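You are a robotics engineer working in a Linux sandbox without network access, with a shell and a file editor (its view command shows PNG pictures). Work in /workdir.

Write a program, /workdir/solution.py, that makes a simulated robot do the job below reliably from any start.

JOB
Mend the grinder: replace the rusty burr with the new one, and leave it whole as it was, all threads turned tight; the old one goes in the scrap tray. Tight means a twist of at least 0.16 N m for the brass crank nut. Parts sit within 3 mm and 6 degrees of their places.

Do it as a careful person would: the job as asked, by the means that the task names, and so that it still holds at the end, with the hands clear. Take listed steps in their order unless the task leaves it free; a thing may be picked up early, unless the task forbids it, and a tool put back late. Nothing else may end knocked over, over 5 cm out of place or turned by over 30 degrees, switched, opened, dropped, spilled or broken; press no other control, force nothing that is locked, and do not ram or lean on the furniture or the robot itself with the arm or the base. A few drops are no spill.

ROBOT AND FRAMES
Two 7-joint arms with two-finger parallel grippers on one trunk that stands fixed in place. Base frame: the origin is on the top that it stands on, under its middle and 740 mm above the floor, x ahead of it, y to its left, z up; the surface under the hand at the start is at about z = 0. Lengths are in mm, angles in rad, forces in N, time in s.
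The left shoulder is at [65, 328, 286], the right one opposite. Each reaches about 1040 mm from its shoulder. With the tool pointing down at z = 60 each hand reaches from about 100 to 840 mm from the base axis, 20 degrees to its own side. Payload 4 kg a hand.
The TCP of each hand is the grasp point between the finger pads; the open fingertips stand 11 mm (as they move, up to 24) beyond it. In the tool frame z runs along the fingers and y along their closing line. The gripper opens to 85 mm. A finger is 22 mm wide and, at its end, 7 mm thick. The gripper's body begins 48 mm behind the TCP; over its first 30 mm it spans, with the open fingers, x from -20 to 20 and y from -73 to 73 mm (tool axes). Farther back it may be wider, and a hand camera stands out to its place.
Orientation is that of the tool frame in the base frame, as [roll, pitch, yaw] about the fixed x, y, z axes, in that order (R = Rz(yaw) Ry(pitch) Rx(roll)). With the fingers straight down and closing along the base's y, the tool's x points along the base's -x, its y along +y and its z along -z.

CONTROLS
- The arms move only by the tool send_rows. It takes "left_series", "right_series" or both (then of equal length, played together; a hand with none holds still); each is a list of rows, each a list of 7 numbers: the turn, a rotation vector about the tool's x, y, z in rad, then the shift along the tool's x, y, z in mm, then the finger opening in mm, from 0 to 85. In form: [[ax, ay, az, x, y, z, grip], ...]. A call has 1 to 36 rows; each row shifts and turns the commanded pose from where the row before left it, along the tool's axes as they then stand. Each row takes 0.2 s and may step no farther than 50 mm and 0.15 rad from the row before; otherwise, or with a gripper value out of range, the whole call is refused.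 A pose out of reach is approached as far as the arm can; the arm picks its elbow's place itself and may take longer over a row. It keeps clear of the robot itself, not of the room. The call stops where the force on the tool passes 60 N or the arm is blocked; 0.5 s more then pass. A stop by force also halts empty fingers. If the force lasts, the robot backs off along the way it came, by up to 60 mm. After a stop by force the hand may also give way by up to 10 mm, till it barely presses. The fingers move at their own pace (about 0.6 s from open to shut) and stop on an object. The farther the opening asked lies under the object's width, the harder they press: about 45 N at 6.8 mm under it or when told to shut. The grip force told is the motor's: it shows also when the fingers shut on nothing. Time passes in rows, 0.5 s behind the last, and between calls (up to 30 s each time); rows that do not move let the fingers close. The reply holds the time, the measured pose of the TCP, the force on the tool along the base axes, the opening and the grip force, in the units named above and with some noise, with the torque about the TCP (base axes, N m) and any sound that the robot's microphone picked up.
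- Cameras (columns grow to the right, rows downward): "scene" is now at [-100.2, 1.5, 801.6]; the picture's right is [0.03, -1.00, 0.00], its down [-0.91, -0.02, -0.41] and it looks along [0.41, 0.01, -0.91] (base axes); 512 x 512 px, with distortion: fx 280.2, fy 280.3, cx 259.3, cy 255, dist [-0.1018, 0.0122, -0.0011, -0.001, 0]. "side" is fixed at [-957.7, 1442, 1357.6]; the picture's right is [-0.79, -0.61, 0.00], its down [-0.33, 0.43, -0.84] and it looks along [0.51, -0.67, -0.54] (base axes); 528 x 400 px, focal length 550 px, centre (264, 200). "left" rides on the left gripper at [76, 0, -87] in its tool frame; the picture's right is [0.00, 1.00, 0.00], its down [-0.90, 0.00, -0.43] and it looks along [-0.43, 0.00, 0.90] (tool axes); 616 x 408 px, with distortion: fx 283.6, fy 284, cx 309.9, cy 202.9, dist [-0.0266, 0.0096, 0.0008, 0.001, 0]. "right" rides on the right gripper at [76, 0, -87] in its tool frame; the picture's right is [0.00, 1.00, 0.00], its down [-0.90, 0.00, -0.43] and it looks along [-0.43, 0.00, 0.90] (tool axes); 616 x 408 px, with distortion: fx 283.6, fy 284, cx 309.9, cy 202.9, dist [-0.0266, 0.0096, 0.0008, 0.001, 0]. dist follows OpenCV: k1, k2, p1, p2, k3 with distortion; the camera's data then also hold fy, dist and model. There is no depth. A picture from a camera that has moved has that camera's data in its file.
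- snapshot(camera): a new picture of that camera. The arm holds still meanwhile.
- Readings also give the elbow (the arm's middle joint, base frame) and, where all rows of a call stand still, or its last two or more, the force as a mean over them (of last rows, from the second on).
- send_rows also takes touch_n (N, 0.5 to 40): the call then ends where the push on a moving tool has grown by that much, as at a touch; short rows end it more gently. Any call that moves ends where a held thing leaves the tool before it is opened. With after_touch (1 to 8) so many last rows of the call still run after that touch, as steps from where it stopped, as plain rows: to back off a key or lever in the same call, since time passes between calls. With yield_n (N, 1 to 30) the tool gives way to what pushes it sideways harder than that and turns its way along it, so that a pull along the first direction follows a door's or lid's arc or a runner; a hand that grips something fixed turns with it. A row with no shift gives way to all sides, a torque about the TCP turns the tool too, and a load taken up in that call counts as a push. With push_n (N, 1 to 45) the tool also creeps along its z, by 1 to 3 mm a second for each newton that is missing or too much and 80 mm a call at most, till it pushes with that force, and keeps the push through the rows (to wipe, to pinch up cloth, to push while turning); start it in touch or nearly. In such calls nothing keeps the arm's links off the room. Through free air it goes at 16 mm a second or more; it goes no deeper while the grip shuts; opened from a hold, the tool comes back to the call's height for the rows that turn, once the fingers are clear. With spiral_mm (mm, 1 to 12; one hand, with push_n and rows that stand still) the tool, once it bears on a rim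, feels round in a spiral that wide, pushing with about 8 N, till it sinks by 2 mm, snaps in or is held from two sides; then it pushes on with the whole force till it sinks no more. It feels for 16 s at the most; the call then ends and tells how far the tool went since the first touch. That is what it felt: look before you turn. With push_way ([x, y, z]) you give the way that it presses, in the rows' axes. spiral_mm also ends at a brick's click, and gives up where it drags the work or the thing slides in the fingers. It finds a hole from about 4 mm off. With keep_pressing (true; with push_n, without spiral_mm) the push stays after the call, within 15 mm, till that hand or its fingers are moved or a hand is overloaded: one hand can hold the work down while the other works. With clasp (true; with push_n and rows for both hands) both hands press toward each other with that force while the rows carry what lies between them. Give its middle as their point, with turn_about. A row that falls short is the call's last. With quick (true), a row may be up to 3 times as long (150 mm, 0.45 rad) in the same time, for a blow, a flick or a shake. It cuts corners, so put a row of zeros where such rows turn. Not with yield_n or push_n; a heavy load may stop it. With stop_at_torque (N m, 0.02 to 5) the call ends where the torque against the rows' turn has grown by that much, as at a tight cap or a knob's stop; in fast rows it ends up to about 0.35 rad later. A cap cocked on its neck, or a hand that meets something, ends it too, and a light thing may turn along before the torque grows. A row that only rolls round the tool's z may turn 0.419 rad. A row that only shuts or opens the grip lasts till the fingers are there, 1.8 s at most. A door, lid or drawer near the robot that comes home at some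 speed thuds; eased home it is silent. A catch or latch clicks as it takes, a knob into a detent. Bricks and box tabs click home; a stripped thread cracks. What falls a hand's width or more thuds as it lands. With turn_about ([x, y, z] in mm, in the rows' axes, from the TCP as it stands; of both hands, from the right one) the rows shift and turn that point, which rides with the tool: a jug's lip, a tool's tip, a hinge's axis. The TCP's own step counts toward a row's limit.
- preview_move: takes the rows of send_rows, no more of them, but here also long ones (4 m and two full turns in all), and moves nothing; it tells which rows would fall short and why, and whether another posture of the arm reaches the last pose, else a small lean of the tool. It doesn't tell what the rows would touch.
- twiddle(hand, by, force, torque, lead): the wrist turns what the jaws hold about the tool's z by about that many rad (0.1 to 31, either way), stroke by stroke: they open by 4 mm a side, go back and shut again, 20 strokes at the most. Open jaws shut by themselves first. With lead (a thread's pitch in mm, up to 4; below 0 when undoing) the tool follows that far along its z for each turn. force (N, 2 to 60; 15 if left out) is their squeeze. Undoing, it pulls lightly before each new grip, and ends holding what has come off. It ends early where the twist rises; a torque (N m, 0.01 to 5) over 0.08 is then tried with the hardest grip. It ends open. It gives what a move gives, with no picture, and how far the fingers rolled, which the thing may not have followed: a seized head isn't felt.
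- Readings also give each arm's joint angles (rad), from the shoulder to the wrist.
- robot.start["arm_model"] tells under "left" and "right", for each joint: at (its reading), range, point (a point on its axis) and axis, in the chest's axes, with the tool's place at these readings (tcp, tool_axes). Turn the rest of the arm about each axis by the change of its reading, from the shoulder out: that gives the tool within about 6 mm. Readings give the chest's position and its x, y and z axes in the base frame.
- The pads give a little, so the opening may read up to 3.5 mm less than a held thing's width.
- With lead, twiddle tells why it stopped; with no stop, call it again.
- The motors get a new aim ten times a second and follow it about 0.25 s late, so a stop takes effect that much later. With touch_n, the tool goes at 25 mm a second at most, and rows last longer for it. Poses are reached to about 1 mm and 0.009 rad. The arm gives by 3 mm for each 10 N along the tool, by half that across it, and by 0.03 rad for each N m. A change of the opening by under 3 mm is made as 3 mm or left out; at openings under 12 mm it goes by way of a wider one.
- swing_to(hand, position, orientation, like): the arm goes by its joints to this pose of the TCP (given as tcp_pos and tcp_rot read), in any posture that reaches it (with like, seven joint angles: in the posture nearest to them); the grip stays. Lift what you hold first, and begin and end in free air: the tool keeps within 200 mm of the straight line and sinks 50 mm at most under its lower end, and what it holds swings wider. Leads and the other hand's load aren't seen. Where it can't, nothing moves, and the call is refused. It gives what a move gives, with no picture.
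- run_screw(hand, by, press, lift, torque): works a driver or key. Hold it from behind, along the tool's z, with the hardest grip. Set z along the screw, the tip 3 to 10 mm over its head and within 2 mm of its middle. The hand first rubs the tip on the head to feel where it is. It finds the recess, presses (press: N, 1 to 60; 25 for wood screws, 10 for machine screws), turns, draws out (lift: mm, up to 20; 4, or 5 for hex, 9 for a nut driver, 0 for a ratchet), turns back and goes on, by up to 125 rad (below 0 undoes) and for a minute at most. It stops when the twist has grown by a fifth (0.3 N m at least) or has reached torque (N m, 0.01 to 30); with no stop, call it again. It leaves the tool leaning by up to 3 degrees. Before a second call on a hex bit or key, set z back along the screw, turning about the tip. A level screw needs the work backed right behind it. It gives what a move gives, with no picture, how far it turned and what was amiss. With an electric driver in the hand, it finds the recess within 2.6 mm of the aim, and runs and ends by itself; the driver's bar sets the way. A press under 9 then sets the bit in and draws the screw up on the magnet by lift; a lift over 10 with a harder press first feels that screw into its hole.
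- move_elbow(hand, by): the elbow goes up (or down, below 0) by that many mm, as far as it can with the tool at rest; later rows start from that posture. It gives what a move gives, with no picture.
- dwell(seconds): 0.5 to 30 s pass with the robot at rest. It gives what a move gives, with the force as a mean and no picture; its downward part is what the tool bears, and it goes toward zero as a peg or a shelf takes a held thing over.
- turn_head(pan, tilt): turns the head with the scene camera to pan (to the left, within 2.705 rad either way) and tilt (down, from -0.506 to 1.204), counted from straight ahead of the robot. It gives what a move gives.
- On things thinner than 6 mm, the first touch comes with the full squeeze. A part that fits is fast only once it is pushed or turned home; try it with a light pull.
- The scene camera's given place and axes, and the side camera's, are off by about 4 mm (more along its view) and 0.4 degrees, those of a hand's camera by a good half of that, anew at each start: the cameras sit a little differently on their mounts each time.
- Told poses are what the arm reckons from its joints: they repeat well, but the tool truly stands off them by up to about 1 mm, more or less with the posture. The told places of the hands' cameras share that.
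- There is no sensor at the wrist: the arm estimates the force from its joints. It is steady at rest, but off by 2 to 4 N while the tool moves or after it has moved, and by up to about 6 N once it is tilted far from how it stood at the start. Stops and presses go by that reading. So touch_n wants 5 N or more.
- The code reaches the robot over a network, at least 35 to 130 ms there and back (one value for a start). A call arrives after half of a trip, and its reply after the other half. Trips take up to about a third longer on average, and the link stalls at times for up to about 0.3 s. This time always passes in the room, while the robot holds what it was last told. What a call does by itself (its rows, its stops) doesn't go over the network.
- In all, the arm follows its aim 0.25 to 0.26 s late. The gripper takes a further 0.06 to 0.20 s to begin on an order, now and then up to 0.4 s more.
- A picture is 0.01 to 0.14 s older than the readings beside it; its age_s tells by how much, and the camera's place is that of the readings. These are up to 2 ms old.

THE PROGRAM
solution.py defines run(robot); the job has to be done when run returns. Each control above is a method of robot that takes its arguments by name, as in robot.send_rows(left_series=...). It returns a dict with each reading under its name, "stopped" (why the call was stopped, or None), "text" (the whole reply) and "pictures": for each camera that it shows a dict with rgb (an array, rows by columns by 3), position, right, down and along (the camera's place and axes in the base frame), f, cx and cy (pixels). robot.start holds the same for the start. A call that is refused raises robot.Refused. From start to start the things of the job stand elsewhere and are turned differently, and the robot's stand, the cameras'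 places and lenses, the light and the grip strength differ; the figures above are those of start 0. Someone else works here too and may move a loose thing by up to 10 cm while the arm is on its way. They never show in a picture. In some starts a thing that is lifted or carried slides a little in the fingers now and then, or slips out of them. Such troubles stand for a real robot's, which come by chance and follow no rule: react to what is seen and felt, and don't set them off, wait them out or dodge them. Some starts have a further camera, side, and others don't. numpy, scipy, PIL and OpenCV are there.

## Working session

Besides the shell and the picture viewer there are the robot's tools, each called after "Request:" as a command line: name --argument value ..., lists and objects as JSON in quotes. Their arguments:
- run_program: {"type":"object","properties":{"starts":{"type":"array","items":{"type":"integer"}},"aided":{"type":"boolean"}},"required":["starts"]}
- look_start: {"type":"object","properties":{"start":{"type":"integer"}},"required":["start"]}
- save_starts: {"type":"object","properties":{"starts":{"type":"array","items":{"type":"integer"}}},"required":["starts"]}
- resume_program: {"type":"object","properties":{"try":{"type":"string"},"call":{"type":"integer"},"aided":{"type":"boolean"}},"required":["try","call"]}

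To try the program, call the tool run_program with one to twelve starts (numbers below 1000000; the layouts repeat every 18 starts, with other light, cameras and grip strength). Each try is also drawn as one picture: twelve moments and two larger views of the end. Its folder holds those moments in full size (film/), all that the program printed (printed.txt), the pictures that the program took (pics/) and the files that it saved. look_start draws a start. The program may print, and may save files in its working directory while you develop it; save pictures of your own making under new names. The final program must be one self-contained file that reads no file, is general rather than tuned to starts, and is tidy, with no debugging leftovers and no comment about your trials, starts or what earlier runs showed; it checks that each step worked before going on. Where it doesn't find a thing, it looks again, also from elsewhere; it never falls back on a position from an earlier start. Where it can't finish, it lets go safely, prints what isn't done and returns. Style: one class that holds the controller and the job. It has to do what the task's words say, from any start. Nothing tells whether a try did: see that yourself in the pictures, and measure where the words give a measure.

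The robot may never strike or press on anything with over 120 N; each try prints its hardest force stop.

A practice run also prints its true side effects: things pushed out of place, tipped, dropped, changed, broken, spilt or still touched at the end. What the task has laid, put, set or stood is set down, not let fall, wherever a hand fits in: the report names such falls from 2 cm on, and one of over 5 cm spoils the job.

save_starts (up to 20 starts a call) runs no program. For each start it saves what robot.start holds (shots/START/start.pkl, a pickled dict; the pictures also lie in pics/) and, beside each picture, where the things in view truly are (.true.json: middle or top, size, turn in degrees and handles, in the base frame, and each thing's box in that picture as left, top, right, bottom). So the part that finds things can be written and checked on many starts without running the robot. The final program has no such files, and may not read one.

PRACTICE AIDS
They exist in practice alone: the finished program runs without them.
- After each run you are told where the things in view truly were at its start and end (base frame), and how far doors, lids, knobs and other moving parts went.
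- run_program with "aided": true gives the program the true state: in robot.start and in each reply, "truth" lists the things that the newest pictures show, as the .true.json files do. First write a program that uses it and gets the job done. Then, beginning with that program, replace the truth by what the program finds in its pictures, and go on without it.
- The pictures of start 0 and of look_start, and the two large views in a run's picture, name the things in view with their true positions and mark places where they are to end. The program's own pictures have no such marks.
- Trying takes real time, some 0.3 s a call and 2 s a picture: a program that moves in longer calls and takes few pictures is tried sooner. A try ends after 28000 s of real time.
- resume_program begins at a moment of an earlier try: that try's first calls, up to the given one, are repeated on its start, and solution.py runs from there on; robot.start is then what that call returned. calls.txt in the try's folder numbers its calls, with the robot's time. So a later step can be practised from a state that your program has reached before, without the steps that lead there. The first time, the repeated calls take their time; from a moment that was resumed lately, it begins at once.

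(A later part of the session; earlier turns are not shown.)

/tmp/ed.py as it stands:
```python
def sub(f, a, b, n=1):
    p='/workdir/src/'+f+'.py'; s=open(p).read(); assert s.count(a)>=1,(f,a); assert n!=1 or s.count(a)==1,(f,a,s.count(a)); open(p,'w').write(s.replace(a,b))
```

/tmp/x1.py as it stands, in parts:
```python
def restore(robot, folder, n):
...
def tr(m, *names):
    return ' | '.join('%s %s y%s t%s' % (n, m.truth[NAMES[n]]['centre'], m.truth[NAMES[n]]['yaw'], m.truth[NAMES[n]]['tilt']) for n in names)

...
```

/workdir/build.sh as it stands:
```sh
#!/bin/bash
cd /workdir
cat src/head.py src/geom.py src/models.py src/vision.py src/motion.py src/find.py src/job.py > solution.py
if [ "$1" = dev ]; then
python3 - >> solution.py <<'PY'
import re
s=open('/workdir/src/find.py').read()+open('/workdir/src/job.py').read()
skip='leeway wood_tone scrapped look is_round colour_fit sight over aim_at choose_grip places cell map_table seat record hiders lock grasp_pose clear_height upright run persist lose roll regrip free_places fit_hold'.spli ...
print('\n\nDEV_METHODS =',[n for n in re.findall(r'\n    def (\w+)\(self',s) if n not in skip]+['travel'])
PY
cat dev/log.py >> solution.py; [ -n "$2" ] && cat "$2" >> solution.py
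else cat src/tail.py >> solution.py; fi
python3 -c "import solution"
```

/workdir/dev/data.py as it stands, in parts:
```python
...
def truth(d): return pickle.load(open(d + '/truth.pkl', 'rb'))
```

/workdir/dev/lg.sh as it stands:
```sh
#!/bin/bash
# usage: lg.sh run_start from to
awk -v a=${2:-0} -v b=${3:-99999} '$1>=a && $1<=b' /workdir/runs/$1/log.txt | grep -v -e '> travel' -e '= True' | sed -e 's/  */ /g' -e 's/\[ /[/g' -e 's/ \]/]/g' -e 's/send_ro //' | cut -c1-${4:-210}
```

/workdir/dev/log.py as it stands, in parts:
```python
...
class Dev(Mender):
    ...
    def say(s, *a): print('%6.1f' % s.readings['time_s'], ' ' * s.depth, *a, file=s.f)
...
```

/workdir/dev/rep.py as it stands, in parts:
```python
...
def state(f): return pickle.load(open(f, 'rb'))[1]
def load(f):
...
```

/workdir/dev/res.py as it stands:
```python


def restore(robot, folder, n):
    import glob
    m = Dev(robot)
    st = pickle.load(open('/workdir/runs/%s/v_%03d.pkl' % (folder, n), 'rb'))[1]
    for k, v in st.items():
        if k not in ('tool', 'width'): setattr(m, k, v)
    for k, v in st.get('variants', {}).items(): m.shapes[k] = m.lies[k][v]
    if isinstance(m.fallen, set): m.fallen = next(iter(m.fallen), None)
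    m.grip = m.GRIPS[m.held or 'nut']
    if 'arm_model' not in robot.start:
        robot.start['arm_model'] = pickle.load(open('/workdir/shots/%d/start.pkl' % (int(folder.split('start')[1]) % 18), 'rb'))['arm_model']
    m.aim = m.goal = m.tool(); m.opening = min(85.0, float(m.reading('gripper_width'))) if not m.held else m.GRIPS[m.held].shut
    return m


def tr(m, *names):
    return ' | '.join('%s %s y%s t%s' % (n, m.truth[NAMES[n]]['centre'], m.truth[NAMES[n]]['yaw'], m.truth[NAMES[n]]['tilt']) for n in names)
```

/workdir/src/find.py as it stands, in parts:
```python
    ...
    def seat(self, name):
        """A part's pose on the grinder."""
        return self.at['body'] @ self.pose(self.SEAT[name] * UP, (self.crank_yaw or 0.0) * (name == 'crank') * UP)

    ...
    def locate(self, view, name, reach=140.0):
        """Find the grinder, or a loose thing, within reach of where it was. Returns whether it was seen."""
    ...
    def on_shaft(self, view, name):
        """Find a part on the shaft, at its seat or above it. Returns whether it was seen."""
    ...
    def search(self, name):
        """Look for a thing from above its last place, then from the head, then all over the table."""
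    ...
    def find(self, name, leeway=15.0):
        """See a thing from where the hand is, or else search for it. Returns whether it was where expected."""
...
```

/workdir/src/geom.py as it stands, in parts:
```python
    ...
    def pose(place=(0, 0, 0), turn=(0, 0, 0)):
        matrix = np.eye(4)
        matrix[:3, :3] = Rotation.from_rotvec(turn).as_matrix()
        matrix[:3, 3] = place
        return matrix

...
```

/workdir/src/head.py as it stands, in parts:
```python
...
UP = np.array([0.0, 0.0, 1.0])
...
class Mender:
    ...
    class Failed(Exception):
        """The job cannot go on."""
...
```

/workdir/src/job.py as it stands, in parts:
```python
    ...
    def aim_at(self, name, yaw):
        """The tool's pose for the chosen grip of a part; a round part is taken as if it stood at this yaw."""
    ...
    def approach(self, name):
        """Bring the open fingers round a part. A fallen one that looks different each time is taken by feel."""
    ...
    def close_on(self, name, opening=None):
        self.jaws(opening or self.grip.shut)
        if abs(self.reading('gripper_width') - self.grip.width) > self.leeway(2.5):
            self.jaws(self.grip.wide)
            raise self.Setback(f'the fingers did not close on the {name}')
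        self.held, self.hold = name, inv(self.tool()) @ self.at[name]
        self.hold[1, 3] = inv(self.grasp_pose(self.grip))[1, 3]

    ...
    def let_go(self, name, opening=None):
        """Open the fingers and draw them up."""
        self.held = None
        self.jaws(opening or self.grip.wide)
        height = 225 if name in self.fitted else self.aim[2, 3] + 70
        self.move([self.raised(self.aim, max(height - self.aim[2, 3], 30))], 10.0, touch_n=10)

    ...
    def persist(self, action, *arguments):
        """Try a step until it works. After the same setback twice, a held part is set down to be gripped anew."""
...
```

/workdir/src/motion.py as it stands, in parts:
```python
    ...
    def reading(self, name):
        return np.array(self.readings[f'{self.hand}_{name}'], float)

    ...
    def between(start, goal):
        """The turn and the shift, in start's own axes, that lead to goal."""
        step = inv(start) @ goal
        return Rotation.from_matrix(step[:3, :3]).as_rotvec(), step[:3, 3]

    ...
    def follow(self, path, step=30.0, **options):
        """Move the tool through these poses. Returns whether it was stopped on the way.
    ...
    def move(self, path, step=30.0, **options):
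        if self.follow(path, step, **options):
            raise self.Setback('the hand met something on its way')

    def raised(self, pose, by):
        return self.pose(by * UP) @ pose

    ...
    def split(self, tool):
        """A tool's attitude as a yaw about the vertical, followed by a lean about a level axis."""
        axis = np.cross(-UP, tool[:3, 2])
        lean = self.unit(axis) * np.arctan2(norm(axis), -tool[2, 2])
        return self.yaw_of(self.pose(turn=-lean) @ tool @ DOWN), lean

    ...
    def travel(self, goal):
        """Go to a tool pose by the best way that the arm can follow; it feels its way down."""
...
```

```bash
cd /workdir && dev/lg.sh 054_start119 0 9999 220 | grep -v "refine body\|> locate\|> on_shaft" | head -70
```

```text
 620.9 > find crank
 620.9 #1 PIC 1
 620.9 refine crank 0 share 0.72 [481.5 -150.2 144.4] tilt 6.4 est-true [-1.2 -0.6 -0.7] tilt 6
 620.9 READ [0. 6.4 -2.3] crank [510.0, -176.0, 161.0] y-43.0 t6 | nut [482.0, -149.0, 166.0] y34.0 t0 | body [482.0, -149.0, 86.0] y-41.0 t0
 620.9 > approach crank
 622.6 #2 1 [480.6 -150.4 224.9] w 34.0 F [-2.2 -1.3 0.2] q [0.2 0.4 -0.3 1.6 0.1 1.1 -0.8] ez 665 
 627.5 #3 21 [498.5 -168. 239.4] w 34.0 F [-1.2 -1.6 1.6] q [-0.2 0.6 -1. 1.5 0.5 1.3 1.6] ez 632 
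 628.8 #4 2 12 [498.7 -168. 220.3] w 34.0 F [-1.1 -1.8 1.1] q [-0.2 0.6 -0.9 1.5 0.5 1.2 1.6] ez 628 
 628.8 > find crank
 628.8 #5 PIC 2
 628.8 refine crank 0 share 0.83 [481. -149.8 144.5] tilt 4.8 est-true [-1.7 0.4 0.5] tilt 6
 630.0 #6 1 [498.9 -168. 221.7] w 34.0 F [-2.2 -1.5 0.9] q [-0.2 0.6 -0.9 1.5 0.5 1.2 1.6] ez 629 
 632.0 #7 4 8 [498.6 -167.5 185.4] w 34.0 F [-2. -2.1 1.4] q [-0.2 0.7 -0.9 1.6 0.6 1.2 1.5] ez 619 
 632.8 #8 1 [499.1 -167.5 184.2] w 34.0 F [-1.7 -2.3 0.7] q [-0.2 0.7 -0.9 1.6 0.6 1.2 1.5] ez 618 
 633.5 #9 1 [499.2 -167.5 184.] w 34.0 F [-1.8 -2. 0.9] q [-0.2 0.7 -0.9 1.6 0.6 1.2 1.5] ez 618 
 634.2 #10 1 [499.2 -167.5 184.1] w 34.0 F [-1.9 -2.1 1.] q [-0.2 0.7 -0.9 1.6 0.6 1.2 1.5] ez 618 
 635.0 #11 1 [499. -168.9 184.] w 34.0 F [-1.5 -1.5 1.4] q [-0.2 0.7 -0.9 1.6 0.6 1.1 1.5] ez 618 
 635.7 #12 1 [498.8 -167.5 184.3] w 34.0 F [-2. -2. 1.2] q [-0.2 0.7 -0.9 1.6 0.6 1.2 1.5] ez 618 
 637.7 #13 7 7 [498.5 -167.6 166.] w 34.0 F [-2.4 -1.6 1.7] q [-0.2 0.7 -0.9 1.6 0.6 1.1 1.5] ez 612 
 637.7 > close_on crank
 638.8 #14 1 [499. -167.3 166.] w 13.2 F [-0.5 -0.9 1.7] q [-0.2 0.7 -0.9 1.6 0.6 1.1 1.5] ez 612 
 639.6 #15 1 [499.2 -166.1 167.6] w 13.2 F [1. -0.8 0.1] q [-0.1 0.7 -0.9 1.7 0.6 1.1 1.5] ez 621 est-true [-1.3 0.5 0.1] tilt 1 
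 639.6 LEVEL crank [510.0, -175.0, 164.0] y-42.0 t1 | nut [482.0, -149.0, 166.0] y34.0 t0 | body [482.0, -149.0, 86.0] y-41.0 t0
 640.5 #16 2 [499.2 -166.1 167.6] w 13.2 F [-0.2 1.2 0.9] q [-0.1 0.7 -0.9 1.7 0.6 1.1 1.5] ez 621 est-true [-1.3 0.6 0.1] tilt 1 
 642.0 #17 5 [499.3 -165.9 166.2] w 13.2 F [-2.1 -0.6 6.8] q [-0.2 0.7 -0.9 1.6 0.6 1.1 1.5] ez 614 est-true [-1.3 0.8 0.3] tilt 3 
 644.2 #18 8 [499.4 -166. 166.1] w 12.8 F [-1.7 0.5 7.3] q [-0.2 0.7 -0.9 1.6 0.6 1.1 1.5] ez 613 est-true [-1.2 0.7 0.1] tilt 3 
 645.4 #19 3 [499.4 -166.2 166.1] w 12.8 F [0.3 0.8 1.] q [-0.2 0.7 -0.9 1.6 0.6 1.1 1.5] ez 613 est-true [-1.3 0.6 0.] tilt 4 
 645.4 > let_go crank
 646.3 #20 1 [499.5 -167.6 166.1] w 34.0 F [-1.2 -1.7 0.9] q [-0.2 0.7 -0.9 1.6 0.6 1.1 1.5] ez 613 
 649.2 #21 6 10 [500. -168.1 225.1] w 34.0 F [-1. -2.1 0.2] q [-0.2 0.6 -1. 1.5 0.6 1.2 1.6] ez 630 
 649.2 > find crank
 649.2 #22 PIC 3
 649.2 refine crank 0 share 0.80 [481.2 -150. 144.5] tilt 4.7 est-true [-0.8 -0. 0.5] tilt 6
 649.2 READ [0. 4.7 -2.3] crank [509.0, -176.0, 161.0] y-44.0 t6 | nut [482.0, -149.0, 166.0] y34.0 t0 | body [482.0, -149.0, 86.0] y-41.0 t0
 649.2 > approach crank
 650.9 #23 3 [499.2 -168. 239.9] w 34.0 F [-1.8 -1. 0.6] q [-0.2 0.6 -1. 1.5 0.5 1.3 1.6] ez 631 
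 652.2 #24 2 12 [498.5 -168.9 221.4] w 34.0 F [-0.7 -1.9 1.8] q [-0.2 0.6 -0.9 1.5 0.5 1.2 1.6] ez 628 
 652.2 > find crank
 652.2 #25 PIC 4
 652.2 refine crank 0 share 0.80 [481.3 -149.8 144.4] tilt 4.6 est-true [-0.8 0.1 0.4] tilt 6
 653.4 #26 1 [499.6 -167.5 221.4] w 34.0 F [-1.6 -1.5 1.2] q [-0.2 0.6 -0.9 1.5 0.5 1.2 1.6] ez 628 
 655.4 #27 4 8 [498.8 -168.3 185.7] w 34.0 F [-2.3 -1.1 1.8] q [-0.2 0.7 -0.9 1.6 0.6 1.2 1.5] ez 618 
 656.1 #28 1 [498.8 -167.9 183.2] w 34.0 F [-1.8 -1.7 1.3] q [-0.2 0.7 -0.9 1.6 0.6 1.2 1.5] ez 617 
 657.9 #29 6 7 [498.9 -168.3 165.9] w 34.0 F [-1.8 -1.6 1.7] q [-0.2 0.7 -0.9 1.6 0.6 1.1 1.5] ez 612 
 657.9 > close_on crank
 659.0 #30 1 [499.4 -168. 166.] w 13.2 F [0.2 -0.4 1.5] q [-0.2 0.7 -0.9 1.6 0.6 1.1 1.5] ez 612 
 659.8 #31 1 [499. -166.8 168.] w 13.2 F [-0.4 -1.8 0.6] q [-0.1 0.7 -0.9 1.7 0.7 1.1 1.5] ez 621 est-true [-1. 0.2 0.4] tilt 1 
 659.8 LEVEL crank [509.0, -175.0, 164.0] y-42.0 t1 | nut [482.0, -149.0, 166.0] y34.0 t0 | body [482.0, -149.0, 86.0] y-41.0 t0
 660.7 #32 2 [499.6 -166.8 167.6] w 13.2 F [-2.6 -0.2 0.9] q [-0.1 0.7 -0.9 1.7 0.6 1.1 1.5] ez 620 est-true [-1.4 0.3 -0.1] tilt 1 
 662.3 #33 5 [499.6 -166.5 166.7] w 13.2 F [-4.9 0.2 6.5] q [-0.2 0.7 -0.9 1.7 0.6 1.1 1.5] ez 617 est-true [-1.4 0.6 -0.2] tilt 3 
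 664.4 #34 8 [499.6 -166.6 166.7] w 13.2 F [-2.9 0.5 7.] q [-0.2 0.7 -0.9 1.7 0.6 1.1 1.5] ez 618 est-true [-1.4 0.5 -0.2] tilt 3 
 665.6 #35 3 [499.8 -166.8 166.7] w 12.8 F [-1.7 0.2 1.7] q [-0.2 0.7 -0.9 1.7 0.6 1.1 1.5] ez 616 est-true [-1.2 0.3 -0.3] tilt 3 
 665.6 > let_go crank
 666.7 #36 1 [499.8 -168. 166.5] w 34.0 F [-1. -1.8 1.2] q [-0.2 0.7 -0.9 1.7 0.6 1.1 1.5] ez 618 
 669.6 #37 6 10 [500. -168.7 226.1] w 34.0 F [-1.9 -2.2 -0.3] q [-0.2 0.6 -0.9 1.6 0.6 1.2 1.6] ez 635 
 669.6 > find crank
 669.6 #38 PIC 5
 669.6 refine crank 0 share 0.82 [481.3 -150. 144.7] tilt 3.7 est-true [-1.8 0.3 0.4] tilt 5
 669.6 READ [0. 3.7 -2.1] crank [510.0, -176.0, 162.0] y-43.0 t5 | nut [482.0, -149.0, 166.0] y34.0 t0 | body [482.0, -149.0, 86.0] y-41.0 t0
 669.6 > approach crank
 671.3 #39 3 [500.1 -167.8 240.2] w 34.0 F [-1.5 -1.7 0.1] q [-0.2 0.6 -0.9 1.5 0.5 1.3 1.6] ez 633 
 672.6 #40 2 12 [499.2 -167.7 221.2] w 34.0 F [-2.7 -1.6 2.3] q [-0.2 0.6 -0.9 1.5 0.5 1.2 1.6] ez 629 
 672.6 > find crank
 672.6 #41 PIC 6
 672.6 refine crank 0 share 0.83 [481.1 -149.7 144.7] tilt 3.7 est-true [-1.9 0.6 0.3] tilt 5
 673.8 #42 1 [499.2 -167.7 221.6] w 34.0 F [-2. -1.9 1.9] q [-0.2 0.6 -0.9 1.5 0.5 1.2 1.6] ez 629 
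 675.7 #43 4 8 [498.7 -167.8 186.4] w 34.0 F [-1.6 -2.2 1.] q [-0.2 0.7 -0.9 1.6 0.6 1.2 1.5] ez 617 
 676.4 #44 1 [498.8 -167.9 185.2] w 34.0 F [-1.9 -2. 0.9] q [-0.2 0.7 -0.9 1.6 0.6 1.2 1.5] ez 617 
 678.4 #45 7 7 [498.8 -167.6 166.3] w 34.0 F [-1.7 -2.3 2.6] q [-0.2 0.7 -0.9 1.6 0.6 1.1 1.5] ez 612 
 678.4 > close_on crank
```

```bash
cd /workdir && cat > /tmp/e2.py <<'E'
import sys,re; sys.path.insert(0,'/workdir/dev')
from rep import *
for d in sorted(glob.glob('/workdir/runs/05[123]_start*'))+sorted(glob.glob('/workdir/runs/049_start*')):
    L=open(d+'/log.txt').read().split('\n')
    on=False; want=False; out=[]; last=[]
    fs=sorted(glob.glob(d+'/v_*.pkl'))
    for l in L:
        if '> settle_crank' in l: on=True
        if '> install nut' in l: on=False
        if on and 'send_ro' in l:
            mm=re.search(r'\[([^\]]*)\] w',l); ff=re.search(r'F \[([^\]]*)\]',l); last.append((np.array(mm.group(1).split(),float),np.array(ff.group(1).split(),float)))
        if on and '> let_go crank' in l: want=True; k=len(last)
        if on and want and 'PIC' in l:
            n=int(l.split('PIC')[1]); want=False
            m,v=load(d+'/v_%03d.pkl'%n); m.locate(v,'body'); m.on_shaft(v,'crank')
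            turn=np.degrees(m.between(m.seat('crank'), m.at['crank'])[0]); t=m.truth['grinder crank']
            t0=state(fs[2])['truth']['grinder crank']
            S=m.seat('crank')[:3,:3]
            jump=(last[k][0]-last[k-1][0])@S; dF=(last[k-1][1]-last[k][1])@S
            out.append('read %s true t%s dy%+.0f jump %s dF %s'%(turn[1:],t['tilt'],t['yaw']-t0['yaw'],jump[:2],dF))
    if out:
        t=state(fs[-1])['truth']['grinder crank']
        print(d[-12:], ('\n'+' '*13).join(out), '=> t%s dy%+.0f'%(t['tilt'],t['yaw']-t0['yaw']))
E
python3 /tmp/e2.py
```

```text
051_start104 read [ 2.4 -0.3] true t4 dy+0 jump [ 1.  -0.7] dF [-0.7  3.3  1.5] => t4 dy+0
051_start105 read [2.7 0.2] true t4 dy-1 jump [0.6 0.1] dF [-2.6 -1.5  1.9] => t4 dy+0
051_start106 read [ 3.7 -0.2] true t5 dy+0 jump [ 0.3 -0.3] dF [0.2 0.7 0.4]
             read [3.2 0.1] true t4 dy+0 jump [ 0.  -0.1] dF [-4.8  0.4  2.6]
             read [2.9 0.1] true t4 dy+0 jump [-0.1 -0.1] dF [-5.6  0.5  2.9] => t4 dy+0
052_start104 read [2.2 0.2] true t4 dy+0 jump [-0.1  0. ] dF [-5.4  0.2  3.7] => t4 dy-1
052_start105 read [2.8 0.1] true t4 dy-1 jump [-0. -0.] dF [-3.9  0.1  1.6] => t4 dy+0
052_start108 read [ 2.  -0.2] true t4 dy+0 jump [0.  0.1] dF [-3.9  1.5  1.1] => t4 dy+0
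052_start109 read [2.8 0. ] true t4 dy+0 jump [0. 0.] dF [-5.8  0.1  2.7] => t4 dy+0
052_start110 read [2.1 0.2] true t4 dy+0 jump [0. 0.] dF [-5.  -0.5  1. ] => t4 dy+0
052_start111 read [2.6 0.6] true t4 dy+0 jump [ 0.  -0.1] dF [-5.  -0.1  3.2] => t4 dy-1
052_start112 read [2.6 0.1] true t4 dy+0 jump [ 0.  -0.1] dF [-6. -1.  3.] => t4 dy+0
052_start113 read [2.3 0.6] true t4 dy+0 jump [-0. -0.] dF [-4.7  0.1  2.8] => t4 dy+0
052_start118 read [2.7 0.1] true t4 dy+0 jump [0. 0.] dF [-5.  -2.   2.4] => t4 dy+0
052_start123 read [2.6 0.1] true t4 dy+0 jump [0.1 0. ] dF [-3.9  1.5  1.2] => t4 dy+0
/052_start96 read [2.6 0.8] true t4 dy-1 jump [ 0.  -0.1] dF [-4.1 -1.4  2.7] => t4 dy+0
053_start114 read [2.5 0.3] true t4 dy-1 jump [1.2 0.3] dF [-3.4 -1.2  0.3] => t4 dy+0
053_start115 read [ 2.6 -0.3] true t4 dy-1 jump [ 0.1 -0. ] dF [-2.4 -0.3  2.4] => t4 dy+0
053_start116 read [2.6 0.4] true t4 dy+0 jump [0. 0.] dF [-5.3 -0.1  2.9] => t4 dy+0
053_start117 read [2.6 0.2] true t4 dy+0 jump [-0.1  0.1] dF [-5.1  0.6  2.4] => t4 dy+0
053_start119 read [3.1 0.1] true t4 dy-1 jump [ 0. -0.] dF [-3.1 -0.9  2.5] => t6 dy-2
053_start120 read [2.8 0.2] true t4 dy+0 jump [-0.1  0. ] dF [-3.8  1.7  2.6] => t4 dy+0
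053_start121 read [ 2.6 -0.2] true t4 dy-1 jump [0. 0.] dF [-1.9 -2.8  2.2] => t4 dy-1
053_start123 read [2.7 0.3] true t4 dy+0 jump [ 1.7 -0.5] dF [-2.8 -0.1  0.2] => t4 dy+0
053_start124 read [ 2.9 -0.1] true t4 dy+0 jump [-0.1 -0.1] dF [-2.7  0.7  2.2] => t4 dy+0
053_start125 read [ 2.3 -0.3] true t4 dy+0 jump [-0. -0.] dF [-4.9  1.3  1.2] => t4 dy+0
053_start126 read [2.6 0.3] true t4 dy+0 jump [0. 0.] dF [-4.1 -1.7  0.8] => t4 dy+0
053_start141 read [ 3.1 -0.2] true t4 dy-1 jump [ 1.3 -0.2] dF [-2.7  0.9  1.7]
             read [ 2.9 -0.2] true t4 dy-1 jump [ 1.4 -0.7] dF [-2.7  2.3  0.8] => t4 dy-1
/049_start84 read [ 2.4 -0.3] true t4 dy-1 jump [-0.1  0.1] dF [-7.7  2.4  2.8] => t4 dy-1
/049_start85 read [ 3.  -0.1] true t4 dy-1 jump [ 1.4 -0. ] dF [-3.7  0.9 -0.3] => t4 dy+0
/049_start86 read [2.4 0.1] true t4 dy+0 jump [ 0. -0.] dF [-4.1 -0.   1. ] => t4 dy+0
/049_start87 read [2.8 0.1] true t4 dy+0 jump [0.9 0.3] dF [-3.3  0.9  2.3] => t4 dy+0
/049_start88 read [ 2.5 -0.4] true t4 dy-1 jump [-0.1  0.1] dF [-6.5 -1.2  1.8] => t4 dy+0
/049_start89 read [ 2.4 -0.4] true t4 dy+0 jump [-0.1  0.1] dF [-2.8  1.4  2. ] => t4 dy+0
/049_start90 read [ 2.1 -0. ] true t4 dy+0 jump [-0.1  0. ] dF [-5.1  0.1  4.4] => t4 dy+0
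/049_start91 read [2.9 0.3] true t4 dy+0 jump [0. 0.] dF [-6.5 -1.2  1.9] => t4 dy+0
/049_start92 read [2.2 0.4] true t4 dy+0 jump [-0.1 -0. ] dF [-3.1 -0.3  2.7] => t4 dy+0
/049_start93 read [2.6 0.1] true t4 dy-1 jump [0. 0.] dF [-5.1 -0.   2.5] => t4 dy+0
/049_start94 read [2.4 0.7] true t4 dy+0 jump [0. 0.] dF [-5.9 -1.7  0.5] => t4 dy+0
/049_start95 read [2.3 0.2] true t4 dy+0 jump [-0.1 -0.1] dF [-7.8 -0.   8.4] => t4 dy+0
```

```bash
cd /workdir && grep READ runs/054_start119/log.txt; cat dev/res.py > /tmp/x1.py; cat >> /tmp/x1.py <<'E'

def run(robot):
    m = restore(robot, '053_start119', 47)
    try:
        for along, across, press, tilt, dyaw in ((4, 0, 4, 0.0, 0), (2, 2, 4, 0.015, 0), (2, -2, 4, 0.015, 0), (3, 0, 4, 0.015, 0.06), (3, 0, 4, 0.015, -0.06), (0, 0, 2, 0.0, 0.0), (4, 0, 6, 0.03, 0.0), (-2, 0, 2, 0.0, 0)):
            m.approach('crank')
            m.close_on('crank')
            level = m.seat('crank') @ m.pose(turn=dyaw * UP) @ inv(m.hold)
            m.move([level], 3.0)
            m.say('LEVEL', tr(m, 'crank'))
            top = m.pose(12.7 * UP)
            start, hand = m.aim @ m.hold @ top, inv(m.hold @ top)
            wiggle = [(press, tilt, yaw) for yaw in (0.05, -0.05, 0.03, 0)]
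            for motion in ([(0, 0, 0)], [(press, tilt, 0)], wiggle, [(1, tilt + 0.015, 0)]):
                m.move([start @ m.pose((along, across, -p), (0, nod, yaw)) @ hand for p, nod, yaw in motion], 1.0)
            m.say('HELD', m.reading('ft_force'), tr(m, 'crank'))
            m.let_go('crank')
            m.find('crank'); m.say('READ', (along, across, press, tilt, dyaw), np.degrees(m.between(m.seat('crank'), m.at['crank'])[0]), tr(m, 'crank', 'nut', 'body'))
    except Exception as e: m.say('!! EXC', traceback.format_exc())
E
./build.sh dev /tmp/x1.py
```

```text
 620.9  READ [ 0.   6.4 -2.3] crank [510.0, -176.0, 161.0] y-43.0 t6 | nut [482.0, -149.0, 166.0] y34.0 t0 | body [482.0, -149.0, 86.0] y-41.0 t0
 649.2  READ [ 0.   4.7 -2.3] crank [509.0, -176.0, 161.0] y-44.0 t6 | nut [482.0, -149.0, 166.0] y34.0 t0 | body [482.0, -149.0, 86.0] y-41.0 t0
 669.6  READ [ 0.   3.7 -2.1] crank [510.0, -176.0, 162.0] y-43.0 t5 | nut [482.0, -149.0, 166.0] y34.0 t0 | body [482.0, -149.0, 86.0] y-41.0 t0
 690.0  READ [ 0.   4.8 -2. ] crank [510.0, -176.0, 161.0] y-43.0 t6 | nut [482.0, -149.0, 166.0] y34.0 t0 | body [482.0, -149.0, 86.0] y-41.0 t0
```

Request:
resume_program --try "053_start119" --call 393 --aided true

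```text
start 119: the program ran to its end; ended at 798 s after 146 calls; force stops 0; side effects: none; picture: runs/055_start119/film.png
truly, at the start (base frame, mm): spice grinder body middle [482.0, -149.0, 86.0], turned -41.0 degrees; new burr middle [432.0, -1.0, 11.0], turned 177.0 degrees; copper hopper middle [482.0, -149.0, 105.0], turned -41.0 degrees; grinder crank middle [511.0, -174.0, 162.0], turned -41.0 degrees; brass crank nut middle [482.0, -149.0, 166.0], turned -41.0 degrees; rusty burr middle [482.0, -149.0, 86.0], turned -41.0 degrees; scrap tray top [703.0, -23.0, 4.0], turned 34.0 degrees; spice grinder leaflet middle [638.0, 204.0, 133.0], turned 9.0 degrees
truly, at the end (base frame, mm): spice grinder body middle [482.0, -150.0, 86.0], turned -41.0 degrees; new burr middle [481.0, -149.0, 86.0], turned -164.0 degrees; copper hopper middle [482.0, -149.0, 105.0], turned -42.0 degrees; grinder crank middle [510.0, -175.0, 161.0], turned -42.0 degrees; brass crank nut middle [482.0, -150.0, 166.0], turned 34.0 degrees; rusty burr middle [708.0, -25.0, 15.0], turned -53.0 degrees; scrap tray top [703.0, -23.0, 4.0], turned 34.0 degrees; scrap tray middle [703.0, -23.0, 11.0], turned 34.0 degrees; spice grinder leaflet middle [638.0, 204.0, 133.0], turned 9.0 degrees
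```

```bash
cd /workdir && grep "READ\|HELD\|EXC" runs/055_start119/log.txt | tr -s ' '
```

```text
 641.6 HELD [-4.6 0.6 1.6] crank [510.0, -174.0, 163.0] y-42.0 t2
 645.9 READ (4, 0, 4, 0.0, 0) [-0. 4.7 0.5] crank [510.0, -175.0, 161.0] y-42.0 t6 | nut [482.0, -149.0, 166.0] y34.0 t0 | body [482.0, -149.0, 86.0] y-41.0 t0
 662.5 HELD [-5.8 -3.4 3.5] crank [510.0, -175.0, 162.0] y-42.0 t3
 667.0 READ (2, 2, 4, 0.015, 0) [0. 4.1 0.5] crank [510.0, -175.0, 161.0] y-42.0 t5 | nut [482.0, -149.0, 166.0] y34.0 t0 | body [482.0, -149.0, 86.0] y-41.0 t0
 683.5 HELD [ 0. 2.9 -0.1] crank [509.0, -175.0, 163.0] y-42.0 t3
 688.0 READ (2, -2, 4, 0.015, 0) [ 0.2 4.9 -1.5] crank [510.0, -176.0, 161.0] y-43.0 t6 | nut [482.0, -149.0, 166.0] y34.0 t0 | body [482.0, -149.0, 86.0] y-41.0 t0
 704.9 HELD [-3.1 0.7 0.6] crank [512.0, -173.0, 162.0] y-38.0 t4
 708.9 READ (3, 0, 4, 0.015, 0.06) [-0.1 3.4 3.5] crank [512.0, -173.0, 162.0] y-38.0 t4 | nut [482.0, -149.0, 166.0] y34.0 t0 | body [482.0, -149.0, 86.0] y-41.0 t0
 725.9 HELD [-3.6 1.1 0.4] crank [509.0, -176.0, 162.0] y-45.0 t4
 729.9 READ (3, 0, 4, 0.015, -0.06) [ 0.1 3.1 -2.7] crank [509.0, -177.0, 162.0] y-45.0 t4 | nut [482.0, -149.0, 166.0] y34.0 t0 | body [482.0, -149.0, 86.0] y-41.0 t0
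 746.0 HELD [-2. -1.4 3.7] crank [510.0, -174.0, 163.0] y-42.0 t2
 749.9 READ (0, 0, 2, 0.0, 0.0) [-0. 4.2 0.5] crank [510.0, -175.0, 161.0] y-42.0 t6 | nut [482.0, -150.0, 166.0] y34.0 t0 | body [482.0, -149.0, 86.0] y-41.0 t0
 770.5 HELD [-5. 3.7 1.7] crank [510.0, -175.0, 162.0] y-42.0 t4
 775.0 READ (4, 0, 6, 0.03, 0.0) [-0. 3.6 0.2] crank [510.0, -175.0, 162.0] y-42.0 t4 | nut [482.0, -150.0, 166.0] y34.0 t0 | body [482.0, -150.0, 86.0] y-41.0 t0
 793.7 HELD [ 1.7 -2.3 2. ] crank [509.0, -174.0, 164.0] y-42.0 t1
 797.9 READ (-2, 0, 2, 0.0, 0) [-0. 4.5 0.3] crank [510.0, -175.0, 161.0] y-42.0 t6 | nut [482.0, -150.0, 166.0] y34.0 t0 | body [482.0, -150.0, 86.0] y-41.0 t0
```

```bash
cd /workdir && cat dev/res.py > /tmp/x1.py; cat >> /tmp/x1.py <<'E'

def run(robot):
    m = restore(robot, '053_start119', 47)
    sag = (-2, 0, 2, 0.0, 0)
    try:
        for along, across, press, tilt, dyaw in ((4, 0, 6, 0.03, 0.0), sag, (3, 0, 6, 0.03, 0), sag, (2, 0, 6, 0.03, 0), sag, (4, 0, 4, 0.03, 0), sag, (4, 0, 6, 0.015, 0), sag, (4, 0, 6, 0.03, 0.0), (4, 0, 6, 0.03, 0.0), (5, 0, 8, 0.03, 0.0)):
            m.approach('crank')
            m.close_on('crank')
            level = m.seat('crank') @ m.pose(turn=dyaw * UP) @ inv(m.hold)
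            m.move([level], 3.0)
            top = m.pose(12.7 * UP)
            start, hand = m.aim @ m.hold @ top, inv(m.hold @ top)
            wiggle = [(press, tilt, yaw) for yaw in (0.05, -0.05, 0.03, 0)]
            for motion in ([(0, 0, 0)], [(press, tilt, 0)], wiggle, [(1, tilt + 0.015, 0)]):
                m.move([start @ m.pose((along, across, -p), (0, nod, yaw)) @ hand for p, nod, yaw in motion], 1.0)
                if motion is wiggle: F = m.reading('ft_force')
            m.let_go('crank')
            m.find('crank'); m.say('READ', (along, across, press, tilt, dyaw), F, np.degrees(m.between(m.seat('crank'), m.at['crank'])[0]), tr(m, 'crank', 'body'))
    except Exception as e: m.say('!! EXC', traceback.format_exc())
E
./build.sh dev /tmp/x1.py
```

```text
(no output)
```

Request:
resume_program --try "053_start119" --call 393 --aided true

```text
start 119: the program ran to its end; ended at 906 s after 228 calls; force stops 0; side effects: none; picture: runs/056_start119/film.png
truly, at the start (base frame, mm): spice grinder body middle [482.0, -149.0, 86.0], turned -41.0 degrees; new burr middle [432.0, -1.0, 11.0], turned 177.0 degrees; copper hopper middle [482.0, -149.0, 105.0], turned -41.0 degrees; grinder crank middle [511.0, -174.0, 162.0], turned -41.0 degrees; brass crank nut middle [482.0, -149.0, 166.0], turned -41.0 degrees; rusty burr middle [482.0, -149.0, 86.0], turned -41.0 degrees; scrap tray top [703.0, -23.0, 4.0], turned 34.0 degrees; spice grinder leaflet middle [638.0, 204.0, 133.0], turned 9.0 degrees
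truly, at the end (base frame, mm): spice grinder body middle [482.0, -150.0, 86.0], turned -41.0 degrees; new burr middle [481.0, -149.0, 86.0], turned -164.0 degrees; copper hopper middle [482.0, -149.0, 105.0], turned -42.0 degrees; grinder crank middle [510.0, -175.0, 162.0], turned -41.0 degrees; brass crank nut middle [482.0, -150.0, 166.0], turned 34.0 degrees; rusty burr middle [708.0, -25.0, 15.0], turned -53.0 degrees; scrap tray top [703.0, -23.0, 4.0], turned 34.0 degrees; scrap tray middle [703.0, -23.0, 11.0], turned 34.0 degrees; spice grinder leaflet middle [638.0, 204.0, 133.0], turned 9.0 degrees
```

```bash
cd /workdir && grep "READ\|HELD\|EXC" runs/056_start119/log.txt | tr -s ' '
```

```text
 649.3 READ (4, 0, 6, 0.03, 0.0) [-7.5 0.3 11.3] [-0. 3.6 0.4] crank [510.0, -175.0, 162.0] y-42.0 t4 | body [482.0, -149.0, 86.0] y-41.0 t0
 669.5 READ (-2, 0, 2, 0.0, 0) [ 2.1 -2.4 5.3] [0. 3.8 0.4] crank [510.0, -175.0, 162.0] y-42.0 t5 | body [482.0, -149.0, 86.0] y-41.0 t0
 691.5 READ (3, 0, 6, 0.03, 0) [-5.9 -0.6 10.2] [-0. 3.4 0.6] crank [510.0, -175.0, 162.0] y-42.0 t4 | body [482.0, -149.0, 86.0] y-41.0 t0
 711.8 READ (-2, 0, 2, 0.0, 0) [ 2.6 -3.2 4.7] [-0. 4.7 0.3] crank [510.0, -175.0, 161.0] y-43.0 t6 | body [482.0, -149.0, 86.0] y-41.0 t0
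 733.8 READ (2, 0, 6, 0.03, 0) [-4.4 1.1 10.3] [0. 3.5 0.6] crank [510.0, -175.0, 162.0] y-42.0 t4 | body [482.0, -149.0, 86.0] y-41.0 t0
 753.2 READ (-2, 0, 2, 0.0, 0) [ 0.3 -3.9 5.4] [0. 4.6 0.3] crank [510.0, -175.0, 161.0] y-43.0 t6 | body [482.0, -149.0, 86.0] y-41.0 t0
 774.4 READ (4, 0, 4, 0.03, 0) [-6.8 1.2 7.8] [-0. 3.5 0.6] crank [510.0, -175.0, 162.0] y-42.0 t4 | body [482.0, -150.0, 86.0] y-41.0 t0
 794.1 READ (-2, 0, 2, 0.0, 0) [ 1.7 -3.3 3.8] [0. 4.7 0.3] crank [510.0, -175.0, 161.0] y-42.0 t6 | body [482.0, -149.0, 86.0] y-41.0 t0
 816.4 READ (4, 0, 6, 0.015, 0) [-6.5 0.5 10.4] [-0. 3.5 0.4] crank [510.0, -175.0, 162.0] y-42.0 t4 | body [482.0, -150.0, 86.0] y-41.0 t0
 836.6 READ (-2, 0, 2, 0.0, 0) [ 1. -3.6 4.3] [0. 4.6 0.2] crank [510.0, -176.0, 161.0] y-43.0 t6 | body [482.0, -150.0, 86.0] y-41.0 t0
 858.8 READ (4, 0, 6, 0.03, 0.0) [-6.8 1.4 10.7] [-0. 2.9 0.3] crank [510.0, -175.0, 162.0] y-42.0 t4 | body [482.0, -150.0, 86.0] y-41.0 t0
 882.4 READ (4, 0, 6, 0.03, 0.0) [-7.3 1.6 11.1] [-0. 3.5 0.3] crank [510.0, -175.0, 162.0] y-42.0 t4 | body [482.0, -150.0, 86.0] y-41.0 t0
 906.2 READ (5, 0, 8, 0.03, 0.0) [-9.1 0.6 16.6] [-0. 3.6 0.7] crank [510.0, -175.0, 162.0] y-41.0 t4 | body [482.0, -150.0, 86.0] y-41.0 t0
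```

```bash
cd /workdir && grep -n "456.6\|458.2" runs/053_start119/calls.txt; awk '/> settle_crank/{f=1} /> install nut/{f=0} f&&/PIC|refine crank/' runs/051_start106/log.txt | head -4;  awk '/> settle_crank/{f=1} /> install nut/{f=0} f&&/PIC|refine crank/' runs/053_start141/log.txt | head -4
```

```text
282:282 456.6 s send_rows
284:284 458.2 s send_rows
 464.9     #243 PIC 38
 464.9      refine crank 0 share 0.75 [461.2 -60.3 145.2] tilt 3.7 est-true [-0.5 -0.1  0.9] tilt 5
 468.0      #246 PIC 39
 468.0       refine crank 0 share 0.78 [460.8 -60.3 145.4] tilt 3.6 est-true [-0.9 -0.2  1.1] tilt 5
 466.9     #255 PIC 38
 466.9      refine crank 0 share 0.82 [618.4 144.  144.5] tilt 3.1 est-true [2.7 1.3 0.5] tilt 4
 470.3      #258 PIC 39
 470.3       refine crank 0 share 0.79 [618.5 143.9 144.7] tilt 3.1 est-true [2.9 1.2 0.7] tilt 4
```

```bash
cd /workdir && grep -n "464.9" runs/051_start106/calls.txt; grep -n "46[45]\.. s" runs/051_start106/calls.txt;  grep -n "46[67]\.. s" runs/053_start141/calls.txt; cat dev/res.py > /tmp/x1.py; cat >> /tmp/x1.py <<'E'

def run(robot):
    t = robot.start['time_s']
    m = restore(robot, *(('053_start119', 41) if t < 460 else ('051_start106', 38) if t < 466 else ('053_start141', 38)))
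    sag = (-2, 0, 2, 0.0, 0)
    try:
        for along, across, press, tilt, dyaw in ((3, 0, 6, 0.03, 0.0), sag, (3, 0, 6, 0.03, 0), sag, (3, 0, 6, 0.015, 0), sag, (2, 0, 6, 0.03, 0), sag, (3, 0, 6, 0.03, 0), (3, 0, 6, 0.03, 0.0)):
            m.approach('crank')
            m.close_on('crank')
            level = m.seat('crank') @ m.pose(turn=dyaw * UP) @ inv(m.hold)
            m.move([level], 3.0)
            top = m.pose(12.7 * UP)
            start, hand = m.aim @ m.hold @ top, inv(m.hold @ top)
            wiggle = [(press, tilt, yaw) for yaw in (0.05, -0.05, 0.03, 0)]
            for motion in ([(0, 0, 0)], [(press, tilt, 0)], wiggle, [(1, tilt + 0.015, 0)]):
                m.move([start @ m.pose((along, across, -p), (0, nod, yaw)) @ hand for p, nod, yaw in motion], 1.0)
                if motion is wiggle: F = m.reading('ft_force')
            m.let_go('crank')
            m.find('crank'); m.say('READ', (along, across, press, tilt, dyaw), F, np.degrees(m.between(m.seat('crank'), m.at['crank'])[0]), tr(m, 'crank', 'body'))
    except Exception as e: m.say('!! EXC', traceback.format_exc())
E
./build.sh dev /tmp/x1.py
```

```text
261:261 464.9 s send_rows
261:261 464.9 s send_rows
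262:262 465.0 s snapshot
263:263 465.6 s preview_move
273:273 466.9 s send_rows
274:274 467.0 s snapshot
275:275 467.7 s preview_move
```

Request:
resume_program --try "053_start119" --call 283 --aided true

```text
start 119: the program ran to its end; ended at 677 s after 184 calls; force stops 0; side effects: none; picture: runs/057_start119/film.png
truly, at the start (base frame, mm): spice grinder body middle [482.0, -149.0, 86.0], turned -41.0 degrees; new burr middle [432.0, -1.0, 11.0], turned 177.0 degrees; copper hopper middle [482.0, -149.0, 105.0], turned -41.0 degrees; grinder crank middle [511.0, -174.0, 162.0], turned -41.0 degrees; brass crank nut middle [482.0, -149.0, 166.0], turned -41.0 degrees; rusty burr middle [482.0, -149.0, 86.0], turned -41.0 degrees; scrap tray top [703.0, -23.0, 4.0], turned 34.0 degrees; spice grinder leaflet middle [638.0, 204.0, 133.0], turned 9.0 degrees
truly, at the end (base frame, mm): spice grinder body middle [482.0, -149.0, 86.0], turned -41.0 degrees; new burr middle [481.0, -149.0, 86.0], turned -164.0 degrees; copper hopper middle [482.0, -149.0, 105.0], turned -41.0 degrees; grinder crank middle [510.0, -175.0, 162.0], turned -41.0 degrees; brass crank nut middle [633.0, -241.0, 8.0], turned 14.0 degrees; rusty burr middle [708.0, -25.0, 15.0], turned -53.0 degrees; scrap tray top [703.0, -23.0, 4.0], turned 34.0 degrees; scrap tray middle [703.0, -23.0, 11.0], turned 34.0 degrees; spice grinder leaflet middle [638.0, 204.0, 133.0], turned 9.0 degrees
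```

```bash
cd /workdir && grep "READ\|HELD\|EXC" runs/057_start119/log.txt | tr -s ' '
```

```text
 478.4 READ (3, 0, 6, 0.03, 0.0) [-6.9 -1.4 11.1] [-0.1 2.7 0.4] crank [510.0, -175.0, 162.0] y-42.0 t4 | body [482.0, -149.0, 86.0] y-41.0 t0
 498.8 READ (-2, 0, 2, 0.0, 0) [ 1. -3.4 4.2] [ 0.2 5.2 -1.1] crank [510.0, -176.0, 161.0] y-43.0 t7 | body [482.0, -149.0, 86.0] y-41.0 t0
 521.5 READ (3, 0, 6, 0.03, 0) [-6.1 0.5 11. ] [-0. 2.7 0.3] crank [510.0, -175.0, 162.0] y-41.0 t4 | body [482.0, -149.0, 86.0] y-41.0 t0
 542.7 READ (-2, 0, 2, 0.0, 0) [ 1.7 -3.1 5. ] [-0.2 5.5 -0.4] crank [510.0, -175.0, 161.0] y-42.0 t7 | body [482.0, -149.0, 86.0] y-41.0 t0
 564.6 READ (3, 0, 6, 0.015, 0) [-3.8 -1.1 8.6] [-0.1 2.6 -0.3] crank [510.0, -175.0, 162.0] y-42.0 t4 | body [482.0, -149.0, 86.0] y-41.0 t0
 587.1 READ (-2, 0, 2, 0.0, 0) [ 3.3 -3.6 4.9] [ 0.2 6.9 -1. ] crank [510.0, -176.0, 160.0] y-43.0 t9 | body [482.0, -149.0, 86.0] y-41.0 t0
 608.9 READ (2, 0, 6, 0.03, 0) [-4.2 -2.2 8.4] [-0.1 2.9 -0.3] crank [510.0, -175.0, 162.0] y-42.0 t4 | body [482.0, -149.0, 86.0] y-41.0 t0
 632.1 READ (-2, 0, 2, 0.0, 0) [ 2.7 -1.9 4. ] [ 0.1 7.2 -1.5] crank [510.0, -176.0, 160.0] y-43.0 t9 | body [482.0, -149.0, 86.0] y-41.0 t0
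 654.5 READ (3, 0, 6, 0.03, 0) [-3.1 0.1 8.5] [-0.1 4.4 -0.3] crank [510.0, -175.0, 161.0] y-42.0 t6 | body [482.0, -149.0, 86.0] y-41.0 t0
 676.9 READ (3, 0, 6, 0.03, 0.0) [-5.5 -0.4 12.1] [-0.1 2.8 0.5] crank [510.0, -175.0, 162.0] y-41.0 t4 | body [482.0, -149.0, 86.0] y-41.0 t0
```

```bash
cd /workdir && cat dev/ed.py && python3 - <<'E'
import sys; sys.path.insert(0,'dev')
from ed import sub
sub('job','''    def settle_crank(self):
        """Let go of the crank with its hub caught on the shaft's shoulder, where it sags least."""
        for tilt in (0.03, 0.03, 0.015, 0.0, 0.015):
            if not self.held:
                self.approach('crank')
                self.close_on('crank')
                level = self.seat('crank') @ inv(self.hold)
                self.move([self.raised(level, 2), self.raised(level, 11)], 3.0)
                self.follow([self.raised(level, -5)], 3.0, touch_n=6)
            top = self.pose(12.7 * UP)
            start, hand = self.aim @ self.hold @ top, inv(self.hold @ top)
            wiggle = [(4, tilt, yaw) for yaw in (0.05, -0.05, 0.03, 0)]
            for motion in ([(0, 0, 0)], [(4, tilt, 0)], wiggle, [(1, tilt + 0.015, 0)]):
                self.move([start @ self.pose((2, 0, -press), (0, nod, yaw)) @ hand for press, nod, yaw in motion], 1.0)
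            self.let_go('crank')
            self.find('crank')
            turn = self.between(self.seat('crank'), self.at['crank'])[0]
            if turn[1] < 0.054 and abs(turn[2]) < 0.04:
                return
''','''    def sag(self):
        """The angle between the crank, as it was last seen, and its seat."""
        return norm(self.between(self.seat('crank'), self.at['crank'])[0])

    def settle_crank(self, limit):
        """Let go of the crank with its hub caught on the shaft's shoulder, where it sags least."""
        for push, press, tilt in ((2.5, 4.5, 0.03), (3, 6, 0.03), (4, 6, 0.03), (4, 6, 0.015), (3, 6, 0.015)):
            if not self.held:
                self.approach('crank')
                self.close_on('crank')
                self.move([self.seat('crank') @ inv(self.hold)], 3.0)
            top = self.pose(12.7 * UP)
            start, hand = self.aim @ self.hold @ top, inv(self.hold @ top)
            wiggle = [(press, tilt, yaw) for yaw in (0.05, -0.05, 0.03, 0)]
            for motion in ([(0, 0, 0)], [(press, tilt, 0)], wiggle, [(1, tilt + 0.015, 0)]):
                self.move([start @ self.pose((push, 0, -dip), (0, nod, yaw)) @ hand for dip, nod, yaw in motion], 1.0)
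            self.let_go('crank')
            self.find('crank')
            if self.sag() < limit:
                return

    def check_crank(self):
        """Look at the crank from above its arm, and settle it again if it has sagged under the turning nut."""
        self.grip = self.GRIPS['crank']
        self.travel(self.raised(self.aim_at('crank', 0.0), 58))
        self.find('crank')
        if self.sag() > 0.072:
            self.settle_crank(0.072)
        if self.sag() > 0.1:
            raise self.Failed('the crank does not stay level')
''')
sub('job','return self.settle_crank()','return self.settle_crank(0.054)')
sub('job','''('new burr', 'hopper', 'crank', 'nut')]
        try:''','''('new burr', 'hopper', 'crank', 'nut')]
        steps += [('levelling the crank', self.check_crank)]
        try:''')
E
cat dev/res.py > /tmp/x1.py; cat >> /tmp/x1.py <<'E'

def run(robot):
    m = restore(robot, '053_start119', 47)
    try:
        m.persist(m.check_crank); m.say('READ', tr(m, 'crank', 'nut', 'body')); m.persist(m.withdraw)
    except Exception as e: m.say('!! EXC', traceback.format_exc())
E
./build.sh dev /tmp/x1.py
```

```text
def sub(f, a, b, n=1):
    p='/workdir/src/'+f+'.py'; s=open(p).read(); assert s.count(a)>=1,(f,a); assert n!=1 or s.count(a)==1,(f,a,s.count(a)); open(p,'w').write(s.replace(a,b))
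```

Request:
resume_program --try "053_start119" --call 393 --aided true

```text
start 119: the program ran to its end; ended at 656 s after 27 calls; force stops 0; side effects: none; picture: runs/058_start119/film.png
truly, at the start (base frame, mm): spice grinder body middle [482.0, -149.0, 86.0], turned -41.0 degrees; new burr middle [432.0, -1.0, 11.0], turned 177.0 degrees; copper hopper middle [482.0, -149.0, 105.0], turned -41.0 degrees; grinder crank middle [511.0, -174.0, 162.0], turned -41.0 degrees; brass crank nut middle [482.0, -149.0, 166.0], turned -41.0 degrees; rusty burr middle [482.0, -149.0, 86.0], turned -41.0 degrees; scrap tray top [703.0, -23.0, 4.0], turned 34.0 degrees; spice grinder leaflet middle [638.0, 204.0, 133.0], turned 9.0 degrees
truly, at the end (base frame, mm): spice grinder body middle [482.0, -149.0, 86.0], turned -41.0 degrees; new burr middle [481.0, -149.0, 86.0], turned -164.0 degrees; copper hopper middle [482.0, -149.0, 105.0], turned -42.0 degrees; grinder crank middle [510.0, -175.0, 162.0], turned -42.0 degrees; brass crank nut middle [482.0, -149.0, 166.0], turned 34.0 degrees; rusty burr middle [708.0, -25.0, 15.0], turned -53.0 degrees; scrap tray top [703.0, -23.0, 4.0], turned 34.0 degrees
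```

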